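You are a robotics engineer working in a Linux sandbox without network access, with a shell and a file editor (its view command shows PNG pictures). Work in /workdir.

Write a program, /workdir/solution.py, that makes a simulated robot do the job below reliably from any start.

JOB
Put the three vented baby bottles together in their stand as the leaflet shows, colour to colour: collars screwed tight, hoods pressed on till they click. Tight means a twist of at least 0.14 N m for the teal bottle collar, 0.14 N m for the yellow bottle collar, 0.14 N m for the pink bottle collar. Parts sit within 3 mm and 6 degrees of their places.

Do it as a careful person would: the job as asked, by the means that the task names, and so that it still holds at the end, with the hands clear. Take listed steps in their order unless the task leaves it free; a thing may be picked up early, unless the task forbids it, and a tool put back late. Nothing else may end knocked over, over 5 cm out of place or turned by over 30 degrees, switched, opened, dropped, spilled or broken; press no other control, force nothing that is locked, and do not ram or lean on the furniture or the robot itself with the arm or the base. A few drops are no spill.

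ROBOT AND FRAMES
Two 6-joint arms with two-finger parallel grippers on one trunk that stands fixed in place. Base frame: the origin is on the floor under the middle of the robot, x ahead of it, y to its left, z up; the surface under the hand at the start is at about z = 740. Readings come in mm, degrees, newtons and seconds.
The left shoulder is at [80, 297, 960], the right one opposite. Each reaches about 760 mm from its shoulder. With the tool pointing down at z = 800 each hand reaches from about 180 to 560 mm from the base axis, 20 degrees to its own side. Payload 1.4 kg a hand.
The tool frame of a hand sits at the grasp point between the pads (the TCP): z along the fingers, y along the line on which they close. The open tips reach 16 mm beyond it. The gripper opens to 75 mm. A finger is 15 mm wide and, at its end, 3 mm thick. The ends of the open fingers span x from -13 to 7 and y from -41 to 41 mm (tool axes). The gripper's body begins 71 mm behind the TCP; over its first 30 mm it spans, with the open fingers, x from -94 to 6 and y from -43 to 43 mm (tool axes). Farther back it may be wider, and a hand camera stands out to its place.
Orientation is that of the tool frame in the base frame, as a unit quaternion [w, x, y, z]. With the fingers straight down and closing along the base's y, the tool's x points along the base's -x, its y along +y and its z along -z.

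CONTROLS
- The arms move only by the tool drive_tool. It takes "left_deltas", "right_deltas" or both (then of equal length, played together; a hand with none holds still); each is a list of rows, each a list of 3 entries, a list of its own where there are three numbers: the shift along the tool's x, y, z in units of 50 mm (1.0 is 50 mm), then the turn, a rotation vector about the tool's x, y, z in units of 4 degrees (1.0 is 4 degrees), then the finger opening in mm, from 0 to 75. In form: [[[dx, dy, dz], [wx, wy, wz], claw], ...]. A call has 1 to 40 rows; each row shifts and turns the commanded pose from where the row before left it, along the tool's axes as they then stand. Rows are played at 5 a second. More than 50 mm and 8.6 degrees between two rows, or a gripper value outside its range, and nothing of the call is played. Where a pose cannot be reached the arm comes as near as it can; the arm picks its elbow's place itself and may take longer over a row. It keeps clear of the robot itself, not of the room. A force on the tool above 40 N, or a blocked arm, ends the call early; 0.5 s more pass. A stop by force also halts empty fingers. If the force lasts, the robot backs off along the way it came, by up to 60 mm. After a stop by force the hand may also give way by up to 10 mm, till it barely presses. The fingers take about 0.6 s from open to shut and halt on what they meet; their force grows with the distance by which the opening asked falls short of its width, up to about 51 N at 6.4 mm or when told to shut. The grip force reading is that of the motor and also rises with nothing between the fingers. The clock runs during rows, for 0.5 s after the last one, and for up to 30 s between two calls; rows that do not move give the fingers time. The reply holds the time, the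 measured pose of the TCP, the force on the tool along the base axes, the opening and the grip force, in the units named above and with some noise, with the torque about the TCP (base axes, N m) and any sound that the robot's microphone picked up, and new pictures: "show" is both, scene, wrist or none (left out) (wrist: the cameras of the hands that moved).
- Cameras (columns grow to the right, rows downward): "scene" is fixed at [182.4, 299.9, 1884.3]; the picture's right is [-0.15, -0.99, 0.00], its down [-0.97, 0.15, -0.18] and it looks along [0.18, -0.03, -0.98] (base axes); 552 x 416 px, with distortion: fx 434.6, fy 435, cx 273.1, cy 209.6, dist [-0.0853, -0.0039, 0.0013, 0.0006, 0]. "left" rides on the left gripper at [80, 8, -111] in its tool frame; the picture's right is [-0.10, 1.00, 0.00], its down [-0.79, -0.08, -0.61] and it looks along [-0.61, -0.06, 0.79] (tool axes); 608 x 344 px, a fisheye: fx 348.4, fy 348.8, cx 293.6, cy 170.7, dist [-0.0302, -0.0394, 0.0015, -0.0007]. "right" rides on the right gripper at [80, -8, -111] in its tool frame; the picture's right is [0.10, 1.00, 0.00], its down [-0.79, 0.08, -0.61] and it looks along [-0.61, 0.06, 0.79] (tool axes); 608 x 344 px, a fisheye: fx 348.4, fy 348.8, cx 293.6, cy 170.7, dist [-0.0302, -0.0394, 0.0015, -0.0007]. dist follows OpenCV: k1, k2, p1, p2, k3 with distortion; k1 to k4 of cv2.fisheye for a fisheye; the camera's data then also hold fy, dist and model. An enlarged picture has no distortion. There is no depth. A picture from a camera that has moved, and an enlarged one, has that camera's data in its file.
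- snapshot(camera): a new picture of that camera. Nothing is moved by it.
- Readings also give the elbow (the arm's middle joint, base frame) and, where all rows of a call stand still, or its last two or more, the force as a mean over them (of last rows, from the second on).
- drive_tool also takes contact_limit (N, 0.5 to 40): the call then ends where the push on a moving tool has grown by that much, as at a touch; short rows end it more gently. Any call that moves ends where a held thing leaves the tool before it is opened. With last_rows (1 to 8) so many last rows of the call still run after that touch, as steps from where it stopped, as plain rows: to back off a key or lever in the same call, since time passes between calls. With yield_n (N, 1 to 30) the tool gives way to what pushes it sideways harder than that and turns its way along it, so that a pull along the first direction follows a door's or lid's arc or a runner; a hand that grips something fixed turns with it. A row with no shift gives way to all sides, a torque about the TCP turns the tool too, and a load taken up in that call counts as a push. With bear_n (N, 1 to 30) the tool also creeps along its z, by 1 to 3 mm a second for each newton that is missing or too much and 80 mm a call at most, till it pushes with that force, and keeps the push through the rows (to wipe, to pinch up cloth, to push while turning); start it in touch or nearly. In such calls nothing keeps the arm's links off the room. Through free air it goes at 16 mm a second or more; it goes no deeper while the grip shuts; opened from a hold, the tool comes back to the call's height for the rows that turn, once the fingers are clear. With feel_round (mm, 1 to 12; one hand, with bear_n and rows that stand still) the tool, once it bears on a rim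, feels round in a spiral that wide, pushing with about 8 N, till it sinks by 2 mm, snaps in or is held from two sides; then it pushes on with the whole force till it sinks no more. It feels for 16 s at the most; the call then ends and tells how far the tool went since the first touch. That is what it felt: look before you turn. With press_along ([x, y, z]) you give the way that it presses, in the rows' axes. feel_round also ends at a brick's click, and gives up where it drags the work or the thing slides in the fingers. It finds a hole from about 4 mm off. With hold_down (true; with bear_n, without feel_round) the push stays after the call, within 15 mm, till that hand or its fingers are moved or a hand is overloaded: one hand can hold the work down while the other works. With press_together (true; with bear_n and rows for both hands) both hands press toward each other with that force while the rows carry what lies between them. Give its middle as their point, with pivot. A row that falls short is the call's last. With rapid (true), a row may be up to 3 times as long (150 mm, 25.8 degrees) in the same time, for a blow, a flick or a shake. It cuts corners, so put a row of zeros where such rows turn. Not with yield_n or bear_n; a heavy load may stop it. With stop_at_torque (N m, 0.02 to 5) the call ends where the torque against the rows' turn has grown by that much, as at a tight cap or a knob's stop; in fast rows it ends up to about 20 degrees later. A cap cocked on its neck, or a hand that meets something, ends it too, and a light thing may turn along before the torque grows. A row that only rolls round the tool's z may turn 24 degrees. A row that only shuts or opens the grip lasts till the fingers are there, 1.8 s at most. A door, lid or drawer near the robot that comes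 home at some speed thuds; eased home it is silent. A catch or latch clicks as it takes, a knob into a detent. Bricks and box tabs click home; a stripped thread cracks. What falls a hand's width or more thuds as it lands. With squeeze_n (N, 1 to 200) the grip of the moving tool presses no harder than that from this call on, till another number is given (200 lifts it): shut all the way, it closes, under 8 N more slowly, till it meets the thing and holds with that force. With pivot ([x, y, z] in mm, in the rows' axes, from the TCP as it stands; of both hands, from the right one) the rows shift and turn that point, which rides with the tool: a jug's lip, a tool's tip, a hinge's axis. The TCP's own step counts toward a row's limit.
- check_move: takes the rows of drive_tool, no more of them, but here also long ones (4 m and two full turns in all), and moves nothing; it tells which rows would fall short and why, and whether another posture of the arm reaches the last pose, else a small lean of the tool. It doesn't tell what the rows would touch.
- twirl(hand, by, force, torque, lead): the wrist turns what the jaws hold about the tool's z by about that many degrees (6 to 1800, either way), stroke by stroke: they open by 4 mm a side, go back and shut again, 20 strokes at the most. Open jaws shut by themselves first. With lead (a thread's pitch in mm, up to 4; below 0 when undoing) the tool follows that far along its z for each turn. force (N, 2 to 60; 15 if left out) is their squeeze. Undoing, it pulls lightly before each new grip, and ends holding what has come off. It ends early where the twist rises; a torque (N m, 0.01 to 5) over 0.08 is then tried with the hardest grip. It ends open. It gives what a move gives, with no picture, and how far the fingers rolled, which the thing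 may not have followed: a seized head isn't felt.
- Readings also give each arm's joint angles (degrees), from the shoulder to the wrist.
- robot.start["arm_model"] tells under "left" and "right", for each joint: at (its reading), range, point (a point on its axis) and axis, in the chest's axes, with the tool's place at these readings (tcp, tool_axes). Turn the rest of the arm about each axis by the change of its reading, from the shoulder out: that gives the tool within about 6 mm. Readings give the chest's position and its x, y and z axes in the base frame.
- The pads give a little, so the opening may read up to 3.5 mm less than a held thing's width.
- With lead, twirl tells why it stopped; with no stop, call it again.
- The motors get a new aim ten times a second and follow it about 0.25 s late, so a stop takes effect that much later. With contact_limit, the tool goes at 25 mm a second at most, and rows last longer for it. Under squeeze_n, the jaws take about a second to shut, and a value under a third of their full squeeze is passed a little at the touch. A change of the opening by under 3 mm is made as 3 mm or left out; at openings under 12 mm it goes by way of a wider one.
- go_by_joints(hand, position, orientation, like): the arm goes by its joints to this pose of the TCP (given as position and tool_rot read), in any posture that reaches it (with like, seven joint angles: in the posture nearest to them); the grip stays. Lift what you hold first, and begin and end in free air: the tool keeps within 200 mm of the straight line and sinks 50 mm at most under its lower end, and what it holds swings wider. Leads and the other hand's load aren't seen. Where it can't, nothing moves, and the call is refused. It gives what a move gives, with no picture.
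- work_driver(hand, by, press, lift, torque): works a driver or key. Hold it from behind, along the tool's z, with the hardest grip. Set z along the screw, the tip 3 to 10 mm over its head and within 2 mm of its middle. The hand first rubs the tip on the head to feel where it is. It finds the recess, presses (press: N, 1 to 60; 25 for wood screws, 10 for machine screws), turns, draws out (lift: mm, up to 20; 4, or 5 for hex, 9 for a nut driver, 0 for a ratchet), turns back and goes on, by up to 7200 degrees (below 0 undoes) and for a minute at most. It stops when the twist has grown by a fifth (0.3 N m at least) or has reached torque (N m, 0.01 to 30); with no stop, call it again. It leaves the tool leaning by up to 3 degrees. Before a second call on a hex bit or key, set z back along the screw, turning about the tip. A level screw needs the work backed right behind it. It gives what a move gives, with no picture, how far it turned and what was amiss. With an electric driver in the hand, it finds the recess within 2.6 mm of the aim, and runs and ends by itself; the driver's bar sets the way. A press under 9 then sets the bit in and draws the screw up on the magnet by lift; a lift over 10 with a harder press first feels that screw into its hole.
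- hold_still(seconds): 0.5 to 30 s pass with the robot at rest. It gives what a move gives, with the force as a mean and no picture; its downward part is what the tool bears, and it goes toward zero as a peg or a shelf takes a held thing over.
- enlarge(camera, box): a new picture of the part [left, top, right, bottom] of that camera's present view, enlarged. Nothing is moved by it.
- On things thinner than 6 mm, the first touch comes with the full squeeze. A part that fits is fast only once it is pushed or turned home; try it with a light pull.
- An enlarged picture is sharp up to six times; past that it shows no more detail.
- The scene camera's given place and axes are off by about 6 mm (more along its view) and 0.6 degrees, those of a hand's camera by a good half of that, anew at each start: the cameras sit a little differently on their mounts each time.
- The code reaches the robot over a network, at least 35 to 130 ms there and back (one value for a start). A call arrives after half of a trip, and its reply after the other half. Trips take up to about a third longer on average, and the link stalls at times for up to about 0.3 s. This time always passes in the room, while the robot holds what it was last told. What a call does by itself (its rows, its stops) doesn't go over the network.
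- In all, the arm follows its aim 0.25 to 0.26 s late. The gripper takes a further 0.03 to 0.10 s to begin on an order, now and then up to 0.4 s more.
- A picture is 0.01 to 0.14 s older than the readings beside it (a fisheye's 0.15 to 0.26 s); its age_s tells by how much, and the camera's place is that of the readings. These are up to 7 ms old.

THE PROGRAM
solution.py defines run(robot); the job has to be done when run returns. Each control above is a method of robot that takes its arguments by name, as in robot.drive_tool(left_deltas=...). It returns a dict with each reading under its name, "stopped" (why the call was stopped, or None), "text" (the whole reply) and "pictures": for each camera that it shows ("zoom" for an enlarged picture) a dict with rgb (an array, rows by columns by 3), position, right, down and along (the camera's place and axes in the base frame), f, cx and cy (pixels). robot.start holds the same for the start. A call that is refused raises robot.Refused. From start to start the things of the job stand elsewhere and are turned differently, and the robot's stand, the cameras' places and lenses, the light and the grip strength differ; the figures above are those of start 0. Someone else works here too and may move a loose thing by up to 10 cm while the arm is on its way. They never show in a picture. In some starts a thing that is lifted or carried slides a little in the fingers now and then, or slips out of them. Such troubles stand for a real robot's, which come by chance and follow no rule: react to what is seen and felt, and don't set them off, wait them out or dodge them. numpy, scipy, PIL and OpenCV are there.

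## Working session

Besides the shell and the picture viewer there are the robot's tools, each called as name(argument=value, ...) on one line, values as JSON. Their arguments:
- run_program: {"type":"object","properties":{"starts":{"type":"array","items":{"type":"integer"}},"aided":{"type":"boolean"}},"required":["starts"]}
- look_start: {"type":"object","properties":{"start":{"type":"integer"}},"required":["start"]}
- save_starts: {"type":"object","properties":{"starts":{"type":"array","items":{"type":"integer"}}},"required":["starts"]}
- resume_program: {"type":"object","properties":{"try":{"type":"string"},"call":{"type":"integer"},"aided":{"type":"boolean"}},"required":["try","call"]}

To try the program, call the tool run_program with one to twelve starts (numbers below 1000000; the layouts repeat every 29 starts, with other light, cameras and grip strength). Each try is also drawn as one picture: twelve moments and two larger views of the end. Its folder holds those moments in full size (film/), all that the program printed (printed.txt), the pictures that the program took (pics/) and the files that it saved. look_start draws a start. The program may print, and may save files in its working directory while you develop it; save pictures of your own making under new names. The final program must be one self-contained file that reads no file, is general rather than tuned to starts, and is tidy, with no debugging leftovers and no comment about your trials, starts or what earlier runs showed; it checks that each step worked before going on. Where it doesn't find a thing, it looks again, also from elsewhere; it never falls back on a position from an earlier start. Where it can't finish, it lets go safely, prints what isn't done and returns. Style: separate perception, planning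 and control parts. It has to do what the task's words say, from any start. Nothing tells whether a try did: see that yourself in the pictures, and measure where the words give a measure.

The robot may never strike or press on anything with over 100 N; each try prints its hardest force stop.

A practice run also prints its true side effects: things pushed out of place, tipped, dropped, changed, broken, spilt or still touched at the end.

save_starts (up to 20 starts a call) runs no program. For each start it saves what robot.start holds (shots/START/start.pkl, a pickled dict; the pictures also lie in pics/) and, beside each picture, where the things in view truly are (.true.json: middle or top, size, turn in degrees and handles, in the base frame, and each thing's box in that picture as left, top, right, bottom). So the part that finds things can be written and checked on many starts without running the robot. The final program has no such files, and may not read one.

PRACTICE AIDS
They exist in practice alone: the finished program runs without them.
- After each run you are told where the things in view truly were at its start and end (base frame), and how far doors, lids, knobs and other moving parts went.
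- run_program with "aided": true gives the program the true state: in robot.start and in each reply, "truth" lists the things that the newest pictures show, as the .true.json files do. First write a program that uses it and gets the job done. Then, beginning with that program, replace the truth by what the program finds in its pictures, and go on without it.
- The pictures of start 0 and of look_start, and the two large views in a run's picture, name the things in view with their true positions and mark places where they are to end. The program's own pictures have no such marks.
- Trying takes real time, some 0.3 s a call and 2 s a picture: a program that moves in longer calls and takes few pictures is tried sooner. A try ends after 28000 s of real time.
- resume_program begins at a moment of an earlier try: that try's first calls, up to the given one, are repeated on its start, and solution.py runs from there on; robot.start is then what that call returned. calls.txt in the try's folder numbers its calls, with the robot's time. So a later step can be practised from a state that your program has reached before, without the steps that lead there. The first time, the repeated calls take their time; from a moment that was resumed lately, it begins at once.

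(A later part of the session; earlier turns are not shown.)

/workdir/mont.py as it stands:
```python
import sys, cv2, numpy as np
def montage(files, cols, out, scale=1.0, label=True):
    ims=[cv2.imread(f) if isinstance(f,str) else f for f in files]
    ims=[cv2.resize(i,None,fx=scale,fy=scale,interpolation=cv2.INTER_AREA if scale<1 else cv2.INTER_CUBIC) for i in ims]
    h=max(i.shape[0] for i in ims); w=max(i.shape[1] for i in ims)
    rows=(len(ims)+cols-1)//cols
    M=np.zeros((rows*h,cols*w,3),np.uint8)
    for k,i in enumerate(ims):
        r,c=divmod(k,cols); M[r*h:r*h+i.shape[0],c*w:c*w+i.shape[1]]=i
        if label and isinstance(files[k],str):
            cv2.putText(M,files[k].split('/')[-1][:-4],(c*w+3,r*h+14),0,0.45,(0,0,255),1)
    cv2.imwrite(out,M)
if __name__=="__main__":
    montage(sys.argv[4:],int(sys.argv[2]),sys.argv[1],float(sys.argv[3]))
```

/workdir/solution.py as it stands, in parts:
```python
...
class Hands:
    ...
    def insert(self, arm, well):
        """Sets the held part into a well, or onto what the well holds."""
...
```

run_program(starts=[400268,69285,231606,89108,526525,406292,59061,788629], aided=false)

```text
start 400268: the program ran to its end; ended at 1744 s after 813 calls; force stops 0; side effects: none; picture: runs/071_start400268/film.png
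truly, at the start (base frame, mm): bottle stand middle [484.0, 90.0, 756.0], turned -90.0 degrees; teal vented bottle middle [432.0, 384.0, 794.0], turned 23.0 degrees; vent tube middle [607.0, 292.0, 783.0], turned -138.0 degrees; latex teat middle [315.0, -150.0, 760.0], turned 62.0 degrees; yellow vented bottle middle [298.0, 325.0, 794.0], turned 60.0 degrees; vent tube middle [611.0, 144.0, 783.0], turned 145.0 degrees; latex teat middle [314.0, -349.0, 760.0], turned -173.0 degrees; pink vented bottle middle [472.0, 280.0, 794.0], turned 69.0 degrees; vent tube middle [562.0, 416.0, 755.0], turned -101.0 degrees; latex teat middle [366.0, 66.0, 760.0], turned 2.0 degrees; teal bottle collar middle [372.0, -262.0, 750.0], turned 11.0 degrees; teal teat hood middle [524.0, -278.0, 762.0], turned 165.0 degrees; yellow bottle collar middle [335.0, 180.0, 750.0], turned 84.0 degrees; yellow teat hood middle [609.0, -51.0, 762.0], turned 101.0 degrees; pink bottle collar middle [388.0, -66.0, 750.0], turned -172.0 degrees; pink teat hood middle [702.0, -247.0, 762.0], turned 89.0 degrees
truly, at the end (base frame, mm): bottle stand middle [483.0, 90.0, 756.0], turned -90.0 degrees; teal vented bottle middle [484.0, 170.0, 802.0], turned -67.0 degrees; vent tube middle [484.0, 89.0, 827.0], turned -180.0 degrees; latex teat middle [484.0, 88.0, 878.0], turned -37.0 degrees; yellow vented bottle middle [483.0, 88.0, 802.0], turned -44.0 degrees; vent tube middle [484.0, 170.0, 827.0], turned 89.0 degrees; latex teat middle [484.0, 9.0, 878.0], turned -157.0 degrees; pink vented bottle middle [483.0, 9.0, 802.0], turned -37.0 degrees; vent tube middle [484.0, 9.0, 827.0], turned 109.0 degrees; latex teat middle [484.0, 170.0, 878.0], turned -35.0 degrees; teal bottle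 collar middle [484.0, 170.0, 855.0], turned -155.0 degrees; teal teat hood middle [484.0, 170.0, 881.0], turned -147.0 degrees; yellow bottle collar middle [483.0, 88.0, 855.0], turned 165.0 degrees; yellow teat hood middle [483.0, 88.0, 881.0], turned 113.0 degrees; pink bottle collar middle [483.0, 9.0, 855.0], turned -46.0 degrees; pink teat hood middle [483.0, 9.0, 881.0], turned 138.0 degrees
Trying again: the vent is not where it was.
Trying again: the teat is not to be seen in front of the hand.
All three bottles are put together.

start 69285: the program ran to its end; ended at 1445 s after 689 calls; force stops 0; side effects: none; picture: runs/071_start69285/film.png
truly, at the start (base frame, mm): bottle stand middle [450.0, 233.0, 756.0], turned -86.0 degrees; teal vented bottle middle [237.0, 334.0, 794.0], turned 165.0 degrees; vent tube middle [472.0, 607.0, 783.0], turned -99.0 degrees; latex teat middle [336.0, -79.0, 760.0], turned -41.0 degrees; yellow vented bottle middle [338.0, 156.0, 794.0], turned 126.0 degrees; vent tube middle [614.0, 495.0, 783.0], turned -170.0 degrees; latex teat middle [479.0, 1.0, 760.0], turned -46.0 degrees; pink vented bottle middle [393.0, 417.0, 794.0], turned -35.0 degrees; vent tube middle [547.0, 286.0, 783.0], turned 129.0 degrees; latex teat middle [397.0, 2.0, 760.0], turned -61.0 degrees; teal bottle collar middle [257.0, 93.0, 750.0], turned 175.0 degrees; teal teat hood middle [587.0, -76.0, 762.0], turned 87.0 degrees; yellow bottle collar middle [247.0, 175.0, 750.0], turned 33.0 degrees; yellow teat hood middle [538.0, -262.0, 762.0], turned -143.0 degrees; pink bottle collar middle [551.0, 83.0, 750.0], turned 167.0 degrees; pink teat hood middle [565.0, 213.0, 762.0], turned -76.0 degrees
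truly, at the end (base frame, mm): bottle stand middle [450.0, 233.0, 756.0], turned -86.0 degrees; teal vented bottle middle [445.0, 312.0, 802.0], turned 178.0 degrees; vent tube middle [445.0, 313.0, 827.0], turned 130.0 degrees; yellow vented bottle middle [449.0, 233.0, 802.0], turned 36.0 degrees; vent tube middle [449.0, 233.0, 827.0], turned 103.0 degrees; pink vented bottle middle [456.0, 154.0, 802.0], turned -129.0 degrees; vent tube middle [457.0, 154.0, 827.0], turned 51.0 degrees; teal bottle collar middle [445.0, 312.0, 855.0], turned 29.0 degrees; teal teat hood middle [445.0, 312.0, 881.0], turned 127.0 degrees; yellow bottle collar middle [449.0, 233.0, 855.0], turned -161.0 degrees; yellow teat hood middle [449.0, 233.0, 881.0], turned -103.0 degrees; pink bottle collar middle [456.0, 154.0, 855.0], turned -104.0 degrees; pink teat hood middle [456.0, 154.0, 881.0], turned -56.0 degrees; vent drying holder middle [493.0, 494.0, 781.0], turned -88.0 degrees
All three bottles are put together.

start 231606: the program ran to its end; ended at 1394 s after 678 calls; force stops 0; side effects: none; picture: runs/071_start231606/film.png
truly, at the start (base frame, mm): bottle stand middle [360.0, 34.0, 756.0], turned -177.0 degrees; teal vented bottle middle [344.0, 199.0, 794.0], turned -146.0 degrees; vent tube middle [347.0, 519.0, 783.0], turned 118.0 degrees; latex teat middle [351.0, -292.0, 760.0], turned -161.0 degrees; yellow vented bottle middle [394.0, 435.0, 794.0], turned -116.0 degrees; vent tube middle [529.0, 510.0, 783.0], turned -34.0 degrees; latex teat middle [515.0, -285.0, 760.0], turned 100.0 degrees; pink vented bottle middle [558.0, 250.0, 794.0], turned 53.0 degrees; vent tube middle [362.0, 296.0, 783.0], turned -21.0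 degrees; latex teat middle [367.0, -158.0, 760.0], turned 140.0 degrees; teal bottle collar middle [576.0, 123.0, 750.0], turned -27.0 degrees; teal teat hood middle [547.0, -17.0, 762.0], turned -110.0 degrees; yellow bottle collar middle [464.0, 197.0, 750.0], turned 102.0 degrees; yellow teat hood middle [479.0, -133.0, 762.0], turned 89.0 degrees; pink bottle collar middle [385.0, -75.0, 750.0], turned -97.0 degrees; pink teat hood middle [231.0, -192.0, 762.0], turned -9.0 degrees
truly, at the end (base frame, mm): bottle stand middle [360.0, 34.0, 756.0], turned -177.0 degrees; teal vented bottle middle [440.0, 38.0, 802.0], turned 144.0 degrees; vent tube middle [439.0, 39.0, 827.0], turned -13.0 degrees; latex teat middle [279.0, 29.0, 878.0], turned -173.0 degrees; yellow vented bottle middle [359.0, 33.0, 802.0], turned -175.0 degrees; vent tube middle [279.0, 29.0, 827.0], turned -149.0 degrees; latex teat middle [439.0, 38.0, 878.0], turned 69.0 degrees; pink vented bottle middle [279.0, 30.0, 802.0], turned -43.0 degrees; vent tube middle [360.0, 34.0, 827.0], turned -104.0 degrees; latex teat middle [360.0, 34.0, 878.0], turned 95.0 degrees; teal bottle collar middle [440.0, 38.0, 855.0], turned 84.0 degrees; teal teat hood middle [440.0, 38.0, 881.0], turned -116.0 degrees; yellow bottle collar middle [359.0, 33.0, 854.0], turned -130.0 degrees; yellow teat hood middle [359.0, 33.0, 881.0], turned 100.0 degrees; pink bottle collar middle [279.0, 30.0, 855.0], turned 47.0 degrees; pink teat hood middle [279.0, 30.0, 881.0], turned 92.0 degrees
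All three bottles are put together.

start 89108: the program ran to its end; ended at 1529 s after 747 calls; force stops 0; side effects: none; picture: runs/071_start89108/film.png
truly, at the start (base frame, mm): bottle stand middle [486.0, 105.0, 756.0], turned -86.0 degrees; teal vented bottle middle [564.0, 548.0, 794.0], turned 118.0 degrees; vent tube middle [335.0, 179.0, 783.0], turned -42.0 degrees; latex teat middle [587.0, -174.0, 760.0], turned 96.0 degrees; yellow vented bottle middle [345.0, 276.0, 794.0], turned 13.0 degrees; vent tube middle [398.0, 473.0, 783.0], turned -91.0 degrees; latex teat middle [402.0, -79.0, 760.0], turned -178.0 degrees; pink vented bottle middle [350.0, 385.0, 794.0], turned 69.0 degrees; vent tube middle [621.0, 284.0, 783.0], turned -171.0 degrees; latex teat middle [625.0, -98.0, 760.0], turned 158.0 degrees; teal bottle collar middle [294.0, -4.0, 750.0], turned -171.0 degrees; teal teat hood middle [631.0, 48.0, 762.0], turned -111.0 degrees; yellow bottle collar middle [377.0, 75.0, 750.0], turned 36.0 degrees; yellow teat hood middle [660.0, -372.0, 762.0], turned 95.0 degrees; pink bottle collar middle [425.0, -269.0, 750.0], turned 6.0 degrees; pink teat hood middle [304.0, -212.0, 762.0], turned 84.0 degrees
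truly, at the end (base frame, mm): bottle stand middle [486.0, 105.0, 756.0], turned -86.0 degrees; teal vented bottle middle [479.0, 185.0, 802.0], turned -6.0 degrees; vent tube middle [487.0, 104.0, 827.0], turned -101.0 degrees; yellow vented bottle middle [486.0, 104.0, 802.0], turned -100.0 degrees; vent tube middle [493.0, 24.0, 827.0], turned 176.0 degrees; pink vented bottle middle [492.0, 25.0, 802.0], turned -25.0 degrees; vent tube middle [479.0, 185.0, 827.0], turned 118.0 degrees; teal bottle collar middle [479.0, 185.0, 855.0], turned -13.0 degrees; teal teat hood middle [479.0, 185.0, 881.0], turned -62.0 degrees; yellow bottle collar middle [486.0, 104.0, 855.0], turned 114.0 degrees; yellow teat hood middle [486.0, 104.0, 881.0], turned 167.0 degrees; pink bottle collar middle [492.0, 25.0, 855.0], turned -162.0 degrees; pink teat hood middle [492.0, 25.0, 881.0], turned 67.0 degrees
Trying again: stopped in row 5 (right hand): the held thing left the tool; the commanded pose is now the measured one.
All three bottles are put together.

start 526525: the program ran to its end; ended at 1531 s after 727 calls; force stops 0; side effects: none; picture: runs/071_start526525/film.png
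truly, at the start (base frame, mm): bottle stand middle [420.0, 99.0, 756.0], turned -90.0 degrees; teal vented bottle middle [270.0, 411.0, 794.0], turned 73.0 degrees; vent tube middle [239.0, 213.0, 783.0], turned -145.0 degrees; latex teat middle [189.0, -92.0, 760.0], turned 125.0 degrees; yellow vented bottle middle [534.0, 137.0, 794.0], turned -63.0 degrees; vent tube middle [262.0, 341.0, 783.0], turned -13.0 degrees; latex teat middle [539.0, -253.0, 760.0], turned -170.0 degrees; pink vented bottle middle [363.0, 427.0, 794.0], turned -89.0 degrees; vent tube middle [491.0, 500.0, 783.0], turned -174.0 degrees; latex teat middle [225.0, 103.0, 760.0], turned 77.0 degrees; teal bottle collar middle [296.0, -234.0, 750.0], turned -119.0 degrees; teal teat hood middle [558.0, -140.0, 762.0], turned 178.0 degrees; yellow bottle collar middle [281.0, -26.0, 750.0], turned -59.0 degrees; yellow teat hood middle [484.0, -387.0, 762.0], turned 41.0 degrees; pink bottle collar middle [319.0, -361.0, 750.0], turned 34.0 degrees; pink teat hood middle [528.0, 2.0, 762.0], turned 87.0 degrees
truly, at the end (base frame, mm): bottle stand middle [420.0, 99.0, 756.0], turned -90.0 degrees; teal vented bottle middle [420.0, 180.0, 802.0], turned -2.0 degrees; vent tube middle [420.0, 180.0, 827.0], turned 124.0 degrees; latex teat middle [420.0, 100.0, 878.0], turned 36.0 degrees; yellow vented bottle middle [420.0, 100.0, 802.0], turned -173.0 degrees; vent tube middle [420.0, 100.0, 827.0], turned -177.0 degrees; latex teat middle [418.0, 21.0, 878.0], turned 159.0 degrees; pink vented bottle middle [419.0, 20.0, 802.0], turned 154.0 degrees; vent tube middle [418.0, 21.0, 827.0], turned 42.0 degrees; latex teat middle [420.0, 181.0, 878.0], turned 141.0 degrees; teal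 bottle collar middle [420.0, 180.0, 855.0], turned -16.0 degrees; teal teat hood middle [420.0, 180.0, 881.0], turned -134.0 degrees; yellow bottle collar middle [420.0, 100.0, 855.0], turned 55.0 degrees; yellow teat hood middle [420.0, 100.0, 881.0], turned 108.0 degrees; pink bottle collar middle [419.0, 20.0, 855.0], turned -111.0 degrees; pink teat hood middle [419.0, 20.0, 881.0], turned 111.0 degrees
Trying again: the pink hood is not to be seen in front of the hand.
All three bottles are put together.

start 406292: the program ran to its end; ended at 1601 s after 770 calls; force stops 0; side effects: none; picture: runs/071_start406292/film.png
truly, at the start (base frame, mm): bottle stand middle [483.0, 249.0, 756.0], turned -94.0 degrees; teal vented bottle middle [452.0, 462.0, 794.0], turned -39.0 degrees; vent tube middle [541.0, 517.0, 783.0], turned 170.0 degrees; latex teat middle [670.0, 71.0, 760.0], turned -135.0 degrees; yellow vented bottle middle [331.0, 459.0, 794.0], turned -174.0 degrees; vent tube middle [573.0, 646.0, 783.0], turned 140.0 degrees; latex teat middle [353.0, 130.0, 760.0], turned -18.0 degrees; pink vented bottle middle [377.0, 355.0, 794.0], turned -26.0 degrees; vent tube middle [498.0, 663.0, 783.0], turned 60.0 degrees; latex teat middle [451.0, 49.0, 760.0], turned 174.0 degrees; teal bottle collar middle [631.0, -112.0, 750.0], turned -41.0 degrees; teal teat hood middle [326.0, -215.0, 762.0], turned 124.0 degrees; yellow bottle collar middle [599.0, 229.0, 750.0], turned -112.0 degrees; yellow teat hood middle [459.0, -40.0, 762.0], turned 81.0 degrees; pink bottle collar middle [306.0, 222.0, 750.0], turned -14.0 degrees; pink teat hood middle [556.0, -241.0, 762.0], turned 33.0 degrees
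truly, at the end (base frame, mm): bottle stand middle [481.0, 250.0, 756.0], turned -94.0 degrees; teal vented bottle middle [487.0, 329.0, 802.0], turned -115.0 degrees; vent tube middle [476.0, 169.0, 827.0], turned -139.0 degrees; yellow vented bottle middle [481.0, 249.0, 802.0], turned 33.0 degrees; vent tube middle [480.0, 249.0, 827.0], turned 39.0 degrees; latex teat middle [480.0, 249.0, 878.0], turned -61.0 degrees; pink vented bottle middle [476.0, 169.0, 802.0], turned 161.0 degrees; vent tube middle [487.0, 330.0, 827.0], turned -37.0 degrees; teal bottle collar middle [487.0, 329.0, 855.0], turned -169.0 degrees; teal teat hood middle [487.0, 329.0, 881.0], turned -103.0 degrees; yellow bottle collar middle [481.0, 249.0, 855.0], turned 66.0 degrees; yellow teat hood middle [481.0, 249.0, 881.0], turned 112.0 degrees; pink bottle collar middle [476.0, 169.0, 855.0], turned 26.0 degrees; pink teat hood middle [476.0, 169.0, 881.0], turned 74.0 degrees
Trying again: the fingers missed the vent and stopped 0 mm apart.
Trying again: the vent is not where it was.
Trying again: the fingers missed the pink collar and stopped 0 mm apart.
All three bottles are put together.

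start 59061: the program ran to its end; ended at 1604 s after 754 calls; force stops 0; side effects: none; picture: runs/071_start59061/film.png
truly, at the start (base frame, mm): bottle stand middle [405.0, 267.0, 756.0], turned -178.0 degrees; teal vented bottle middle [465.0, 424.0, 794.0], turned 157.0 degrees; vent tube middle [433.0, 573.0, 783.0], turned 62.0 degrees; latex teat middle [385.0, -30.0, 760.0], turned 21.0 degrees; yellow vented bottle middle [297.0, 94.0, 794.0], turned 109.0 degrees; vent tube middle [654.0, 550.0, 783.0], turned -71.0 degrees; latex teat middle [600.0, 160.0, 760.0], turned -63.0 degrees; pink vented bottle middle [630.0, 245.0, 794.0], turned 41.0 degrees; vent tube middle [398.0, 122.0, 783.0], turned -164.0 degrees; latex teat middle [465.0, -176.0, 760.0], turned -16.0 degrees; teal bottle collar middle [544.0, -162.0, 750.0], turned -8.0 degrees; teal teat hood middle [500.0, 13.0, 762.0], turned -174.0 degrees; yellow bottle collar middle [479.0, 132.0, 750.0], turned 100.0 degrees; yellow teat hood middle [630.0, -23.0, 762.0], turned -2.0 degrees; pink bottle collar middle [317.0, -187.0, 750.0], turned 30.0 degrees; pink teat hood middle [480.0, -300.0, 762.0], turned 135.0 degrees
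truly, at the end (base frame, mm): bottle stand middle [405.0, 267.0, 756.0], turned -178.0 degrees; teal vented bottle middle [484.0, 270.0, 802.0], turned 93.0 degrees; vent tube middle [404.0, 268.0, 827.0], turned -38.0 degrees; latex teat middle [483.0, 270.0, 878.0], turned 10.0 degrees; yellow vented bottle middle [404.0, 267.0, 802.0], turned 97.0 degrees; vent tube middle [325.0, 263.0, 827.0], turned 173.0 degrees; pink vented bottle middle [325.0, 263.0, 802.0], turned -51.0 degrees; vent tube middle [483.0, 270.0, 827.0], turned -179.0 degrees; latex teat middle [325.0, 263.0, 878.0], turned -60.0 degrees; teal bottle collar middle [484.0, 270.0, 855.0], turned -149.0 degrees; teal teat hood middle [484.0, 270.0, 881.0], turned -149.0 degrees; yellow bottle collar middle [404.0, 267.0, 855.0], turned -134.0 degrees; yellow teat hood middle [404.0, 267.0, 881.0], turned 15.0 degrees; pink bottle collar middle [325.0, 263.0, 855.0], turned -135.0 degrees; pink teat hood middle [325.0, 263.0, 881.0], turned -160.0 degrees
Trying again: the fingers missed the yellow collar and stopped 0 mm apart.
All three bottles are put together.

start 788629: the program ran to its end; ended at 1634 s after 787 calls; force stops 0; side effects: none; picture: runs/071_start788629/film.png
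truly, at the start (base frame, mm): bottle stand middle [526.0, 250.0, 756.0], turned 7.0 degrees; teal vented bottle middle [404.0, 581.0, 794.0], turned 39.0 degrees; vent tube middle [664.0, 530.0, 783.0], turned 73.0 degrees; latex teat middle [299.0, 254.0, 760.0], turned -137.0 degrees; yellow vented bottle middle [371.0, 369.0, 794.0], turned -172.0 degrees; vent tube middle [347.0, 499.0, 783.0], turned 93.0 degrees; latex teat middle [397.0, -17.0, 760.0], turned -46.0 degrees; pink vented bottle middle [441.0, 490.0, 794.0], turned -77.0 degrees; vent tube middle [620.0, 595.0, 783.0], turned -148.0 degrees; latex teat middle [467.0, 105.0, 760.0], turned 67.0 degrees; teal bottle collar middle [677.0, -173.0, 750.0], turned 3.0 degrees; teal teat hood middle [591.0, 21.0, 762.0], turned 137.0 degrees; yellow bottle collar middle [377.0, 89.0, 750.0], turned 53.0 degrees; yellow teat hood middle [595.0, -224.0, 762.0], turned 42.0 degrees; pink bottle collar middle [654.0, 126.0, 750.0], turned -163.0 degrees; pink teat hood middle [488.0, -187.0, 762.0], turned 136.0 degrees
truly, at the end (base frame, mm): bottle stand middle [526.0, 250.0, 756.0], turned 7.0 degrees; teal vented bottle middle [446.0, 241.0, 802.0], turned -54.0 degrees; vent tube middle [446.0, 242.0, 827.0], turned -23.0 degrees; yellow vented bottle middle [525.0, 250.0, 802.0], turned 117.0 degrees; vent tube middle [605.0, 260.0, 827.0], turned 17.0 degrees; latex teat middle [605.0, 260.0, 878.0], turned -51.0 degrees; pink vented bottle middle [605.0, 259.0, 802.0], turned -140.0 degrees; vent tube middle [525.0, 251.0, 827.0], turned 100.0 degrees; latex teat middle [524.0, 251.0, 878.0], turned 8.0 degrees; teal bottle collar middle [446.0, 241.0, 855.0], turned 179.0 degrees; teal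 teat hood middle [446.0, 241.0, 881.0], turned 152.0 degrees; yellow bottle collar middle [525.0, 250.0, 855.0], turned -157.0 degrees; yellow teat hood middle [525.0, 250.0, 881.0], turned 118.0 degrees; pink bottle collar middle [605.0, 259.0, 855.0], turned -12.0 degrees; pink teat hood middle [605.0, 259.0, 881.0], turned 176.0 degrees
All three bottles are put together.
```

```bash
cd /workdir && md5sum solution.py && cat > tmp/sheet.py <<'E'
import sys, glob, cv2
sys.path.insert(0,'/workdir')
from mont import montage
ims=[]
for d in sorted(glob.glob('runs/%s_*'%sys.argv[1])):
    F=sorted(glob.glob(d+'/film/*.png'))
    for f in (F[6],F[11]):
        im=cv2.resize(cv2.imread(f),(400,300),interpolation=cv2.INTER_AREA)
        cv2.putText(im,d.split('start')[1]+' '+f.split('_')[-1][:-4],(4,292),0,0.6,(0,0,255),2); ims.append(im)
montage(ims,4,'tmp/sheet.png')
E
python3 tmp/sheet.py 071
python3 mont.py tmp/a.png 8 0.33 $(ls runs/071_start406292/pics/*_{left,right}.png | sort -t/ -k4 | sed -n 36,83p)
python3 mont.py tmp/b.png 8 0.33 $(ls runs/071_start89108/pics/*_right.png | sed -n 6,77p)
```

```text
23ac9c221ac105fcc7f3e923e5317723  solution.py
```

View /workdir/tmp/sheet.png

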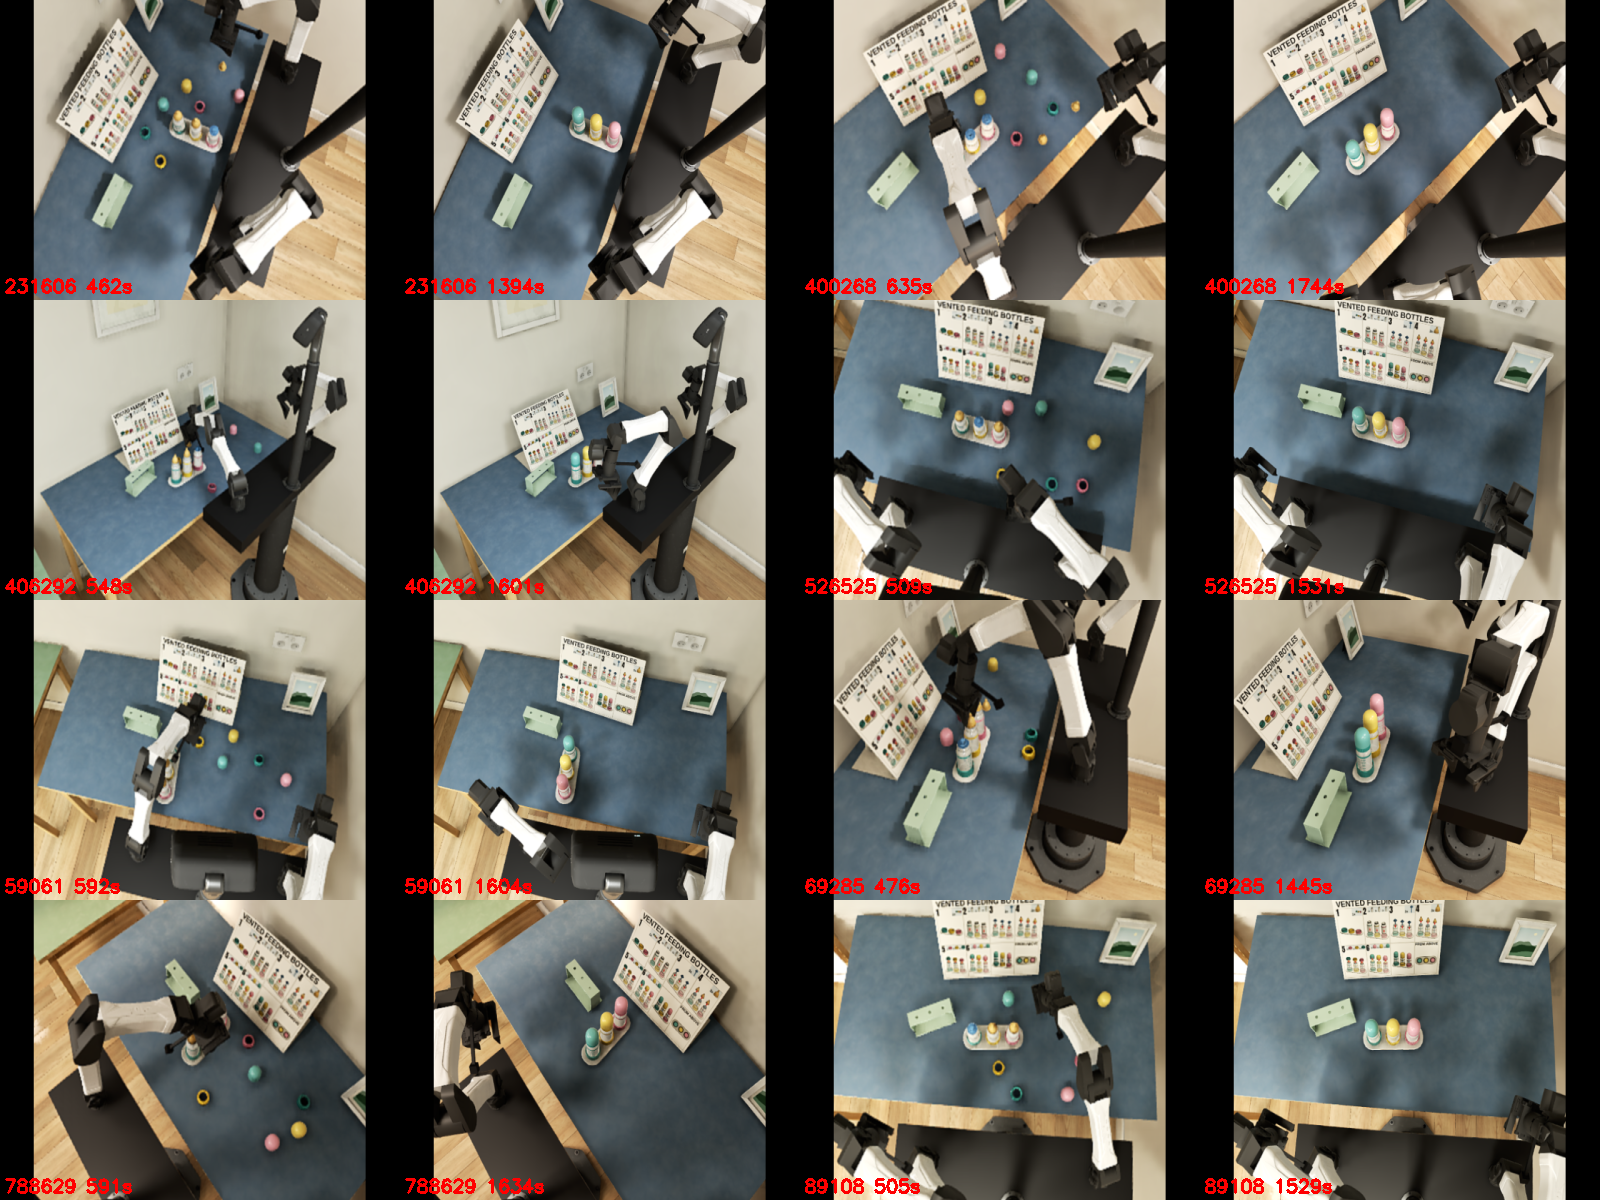

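View /workdir/tmp/a.png

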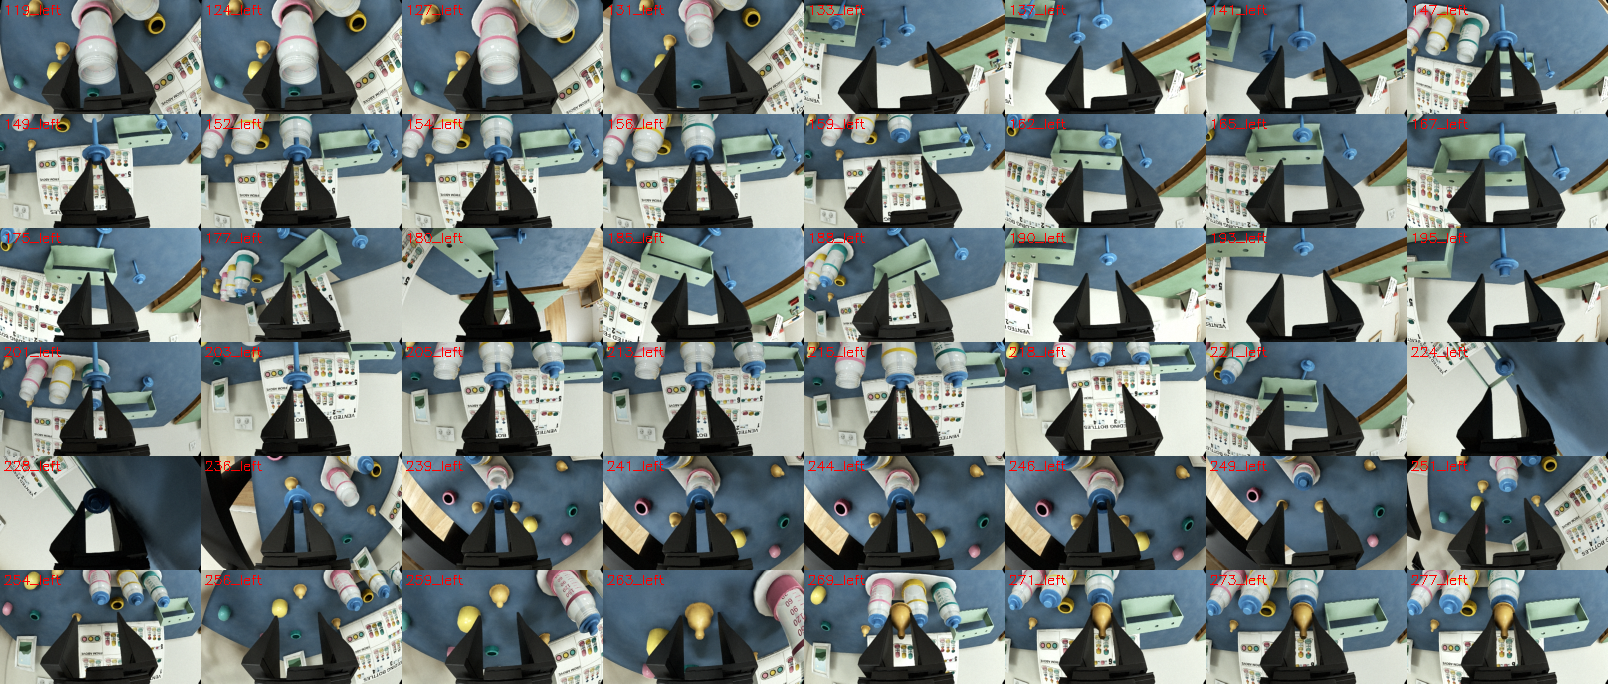

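View /workdir/tmp/b.png

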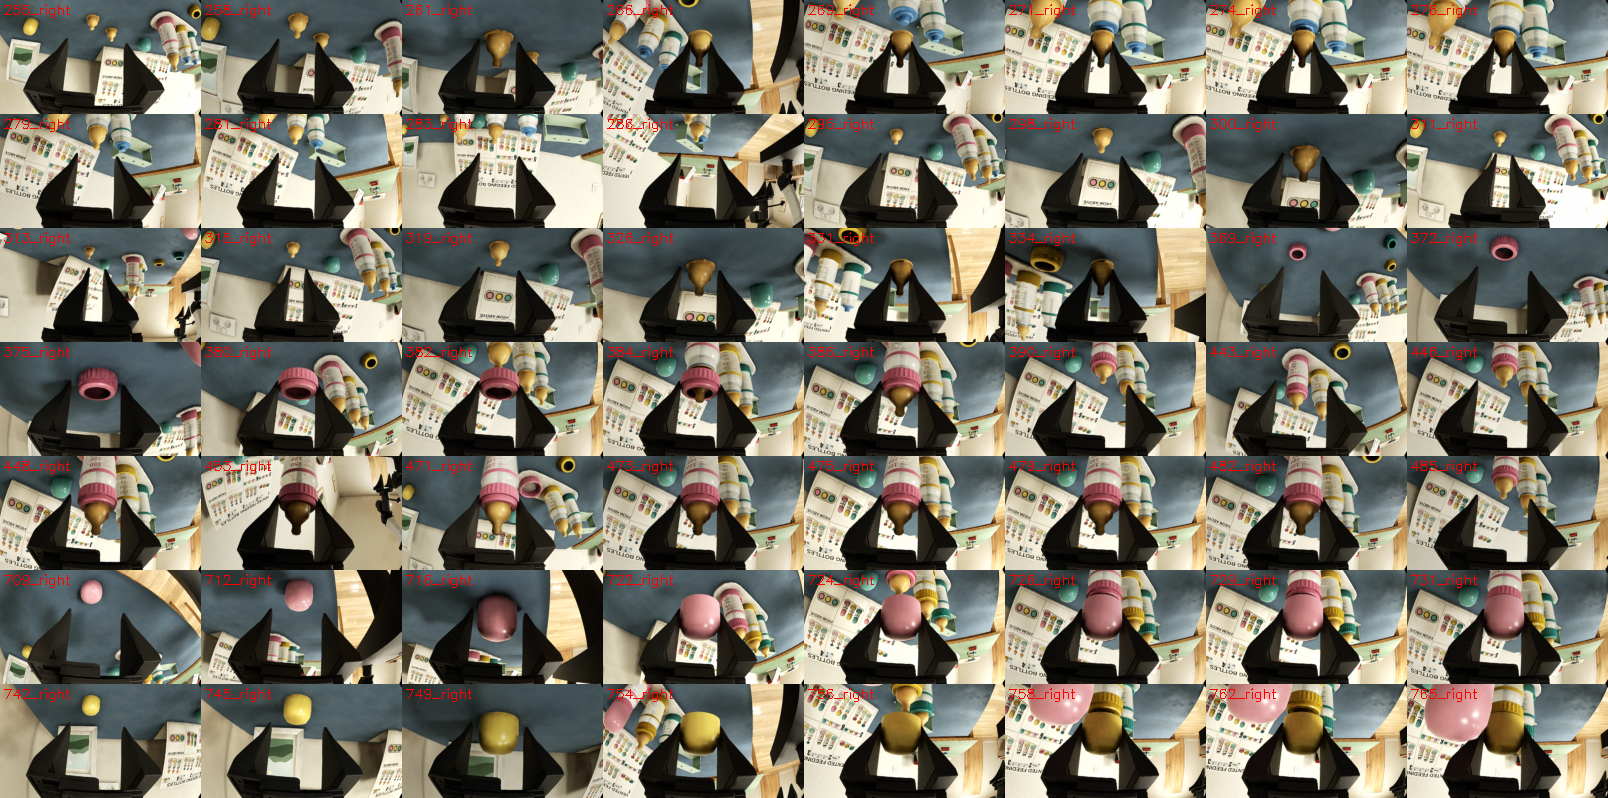

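```bash
cd /workdir && md5sum solution.py old/final_071.py && wc -l solution.py && ls runs | tail -12 && df -h . | tail -1 && free -m && for s in 540223 120542 215059 602172 599117 556906 61698 551312; do ls -d runs/*start$s shots/$s 2>/dev/null; done; echo checked
```

```text
23ac9c221ac105fcc7f3e923e5317723  solution.py
23ac9c221ac105fcc7f3e923e5317723  old/final_071.py
2407 solution.py
067_start777001
068_start777001
069_start777001
070_start777001
071_start231606
071_start400268
071_start406292
071_start526525
071_start59061
071_start69285
071_start788629
071_start89108
/dev/vda        252G  7.6G   74G  10% /
               total        used        free      shared  buff/cache   available
Mem:            3984         393        3497          13         347        3590
Swap:              0           0           0
checked
```

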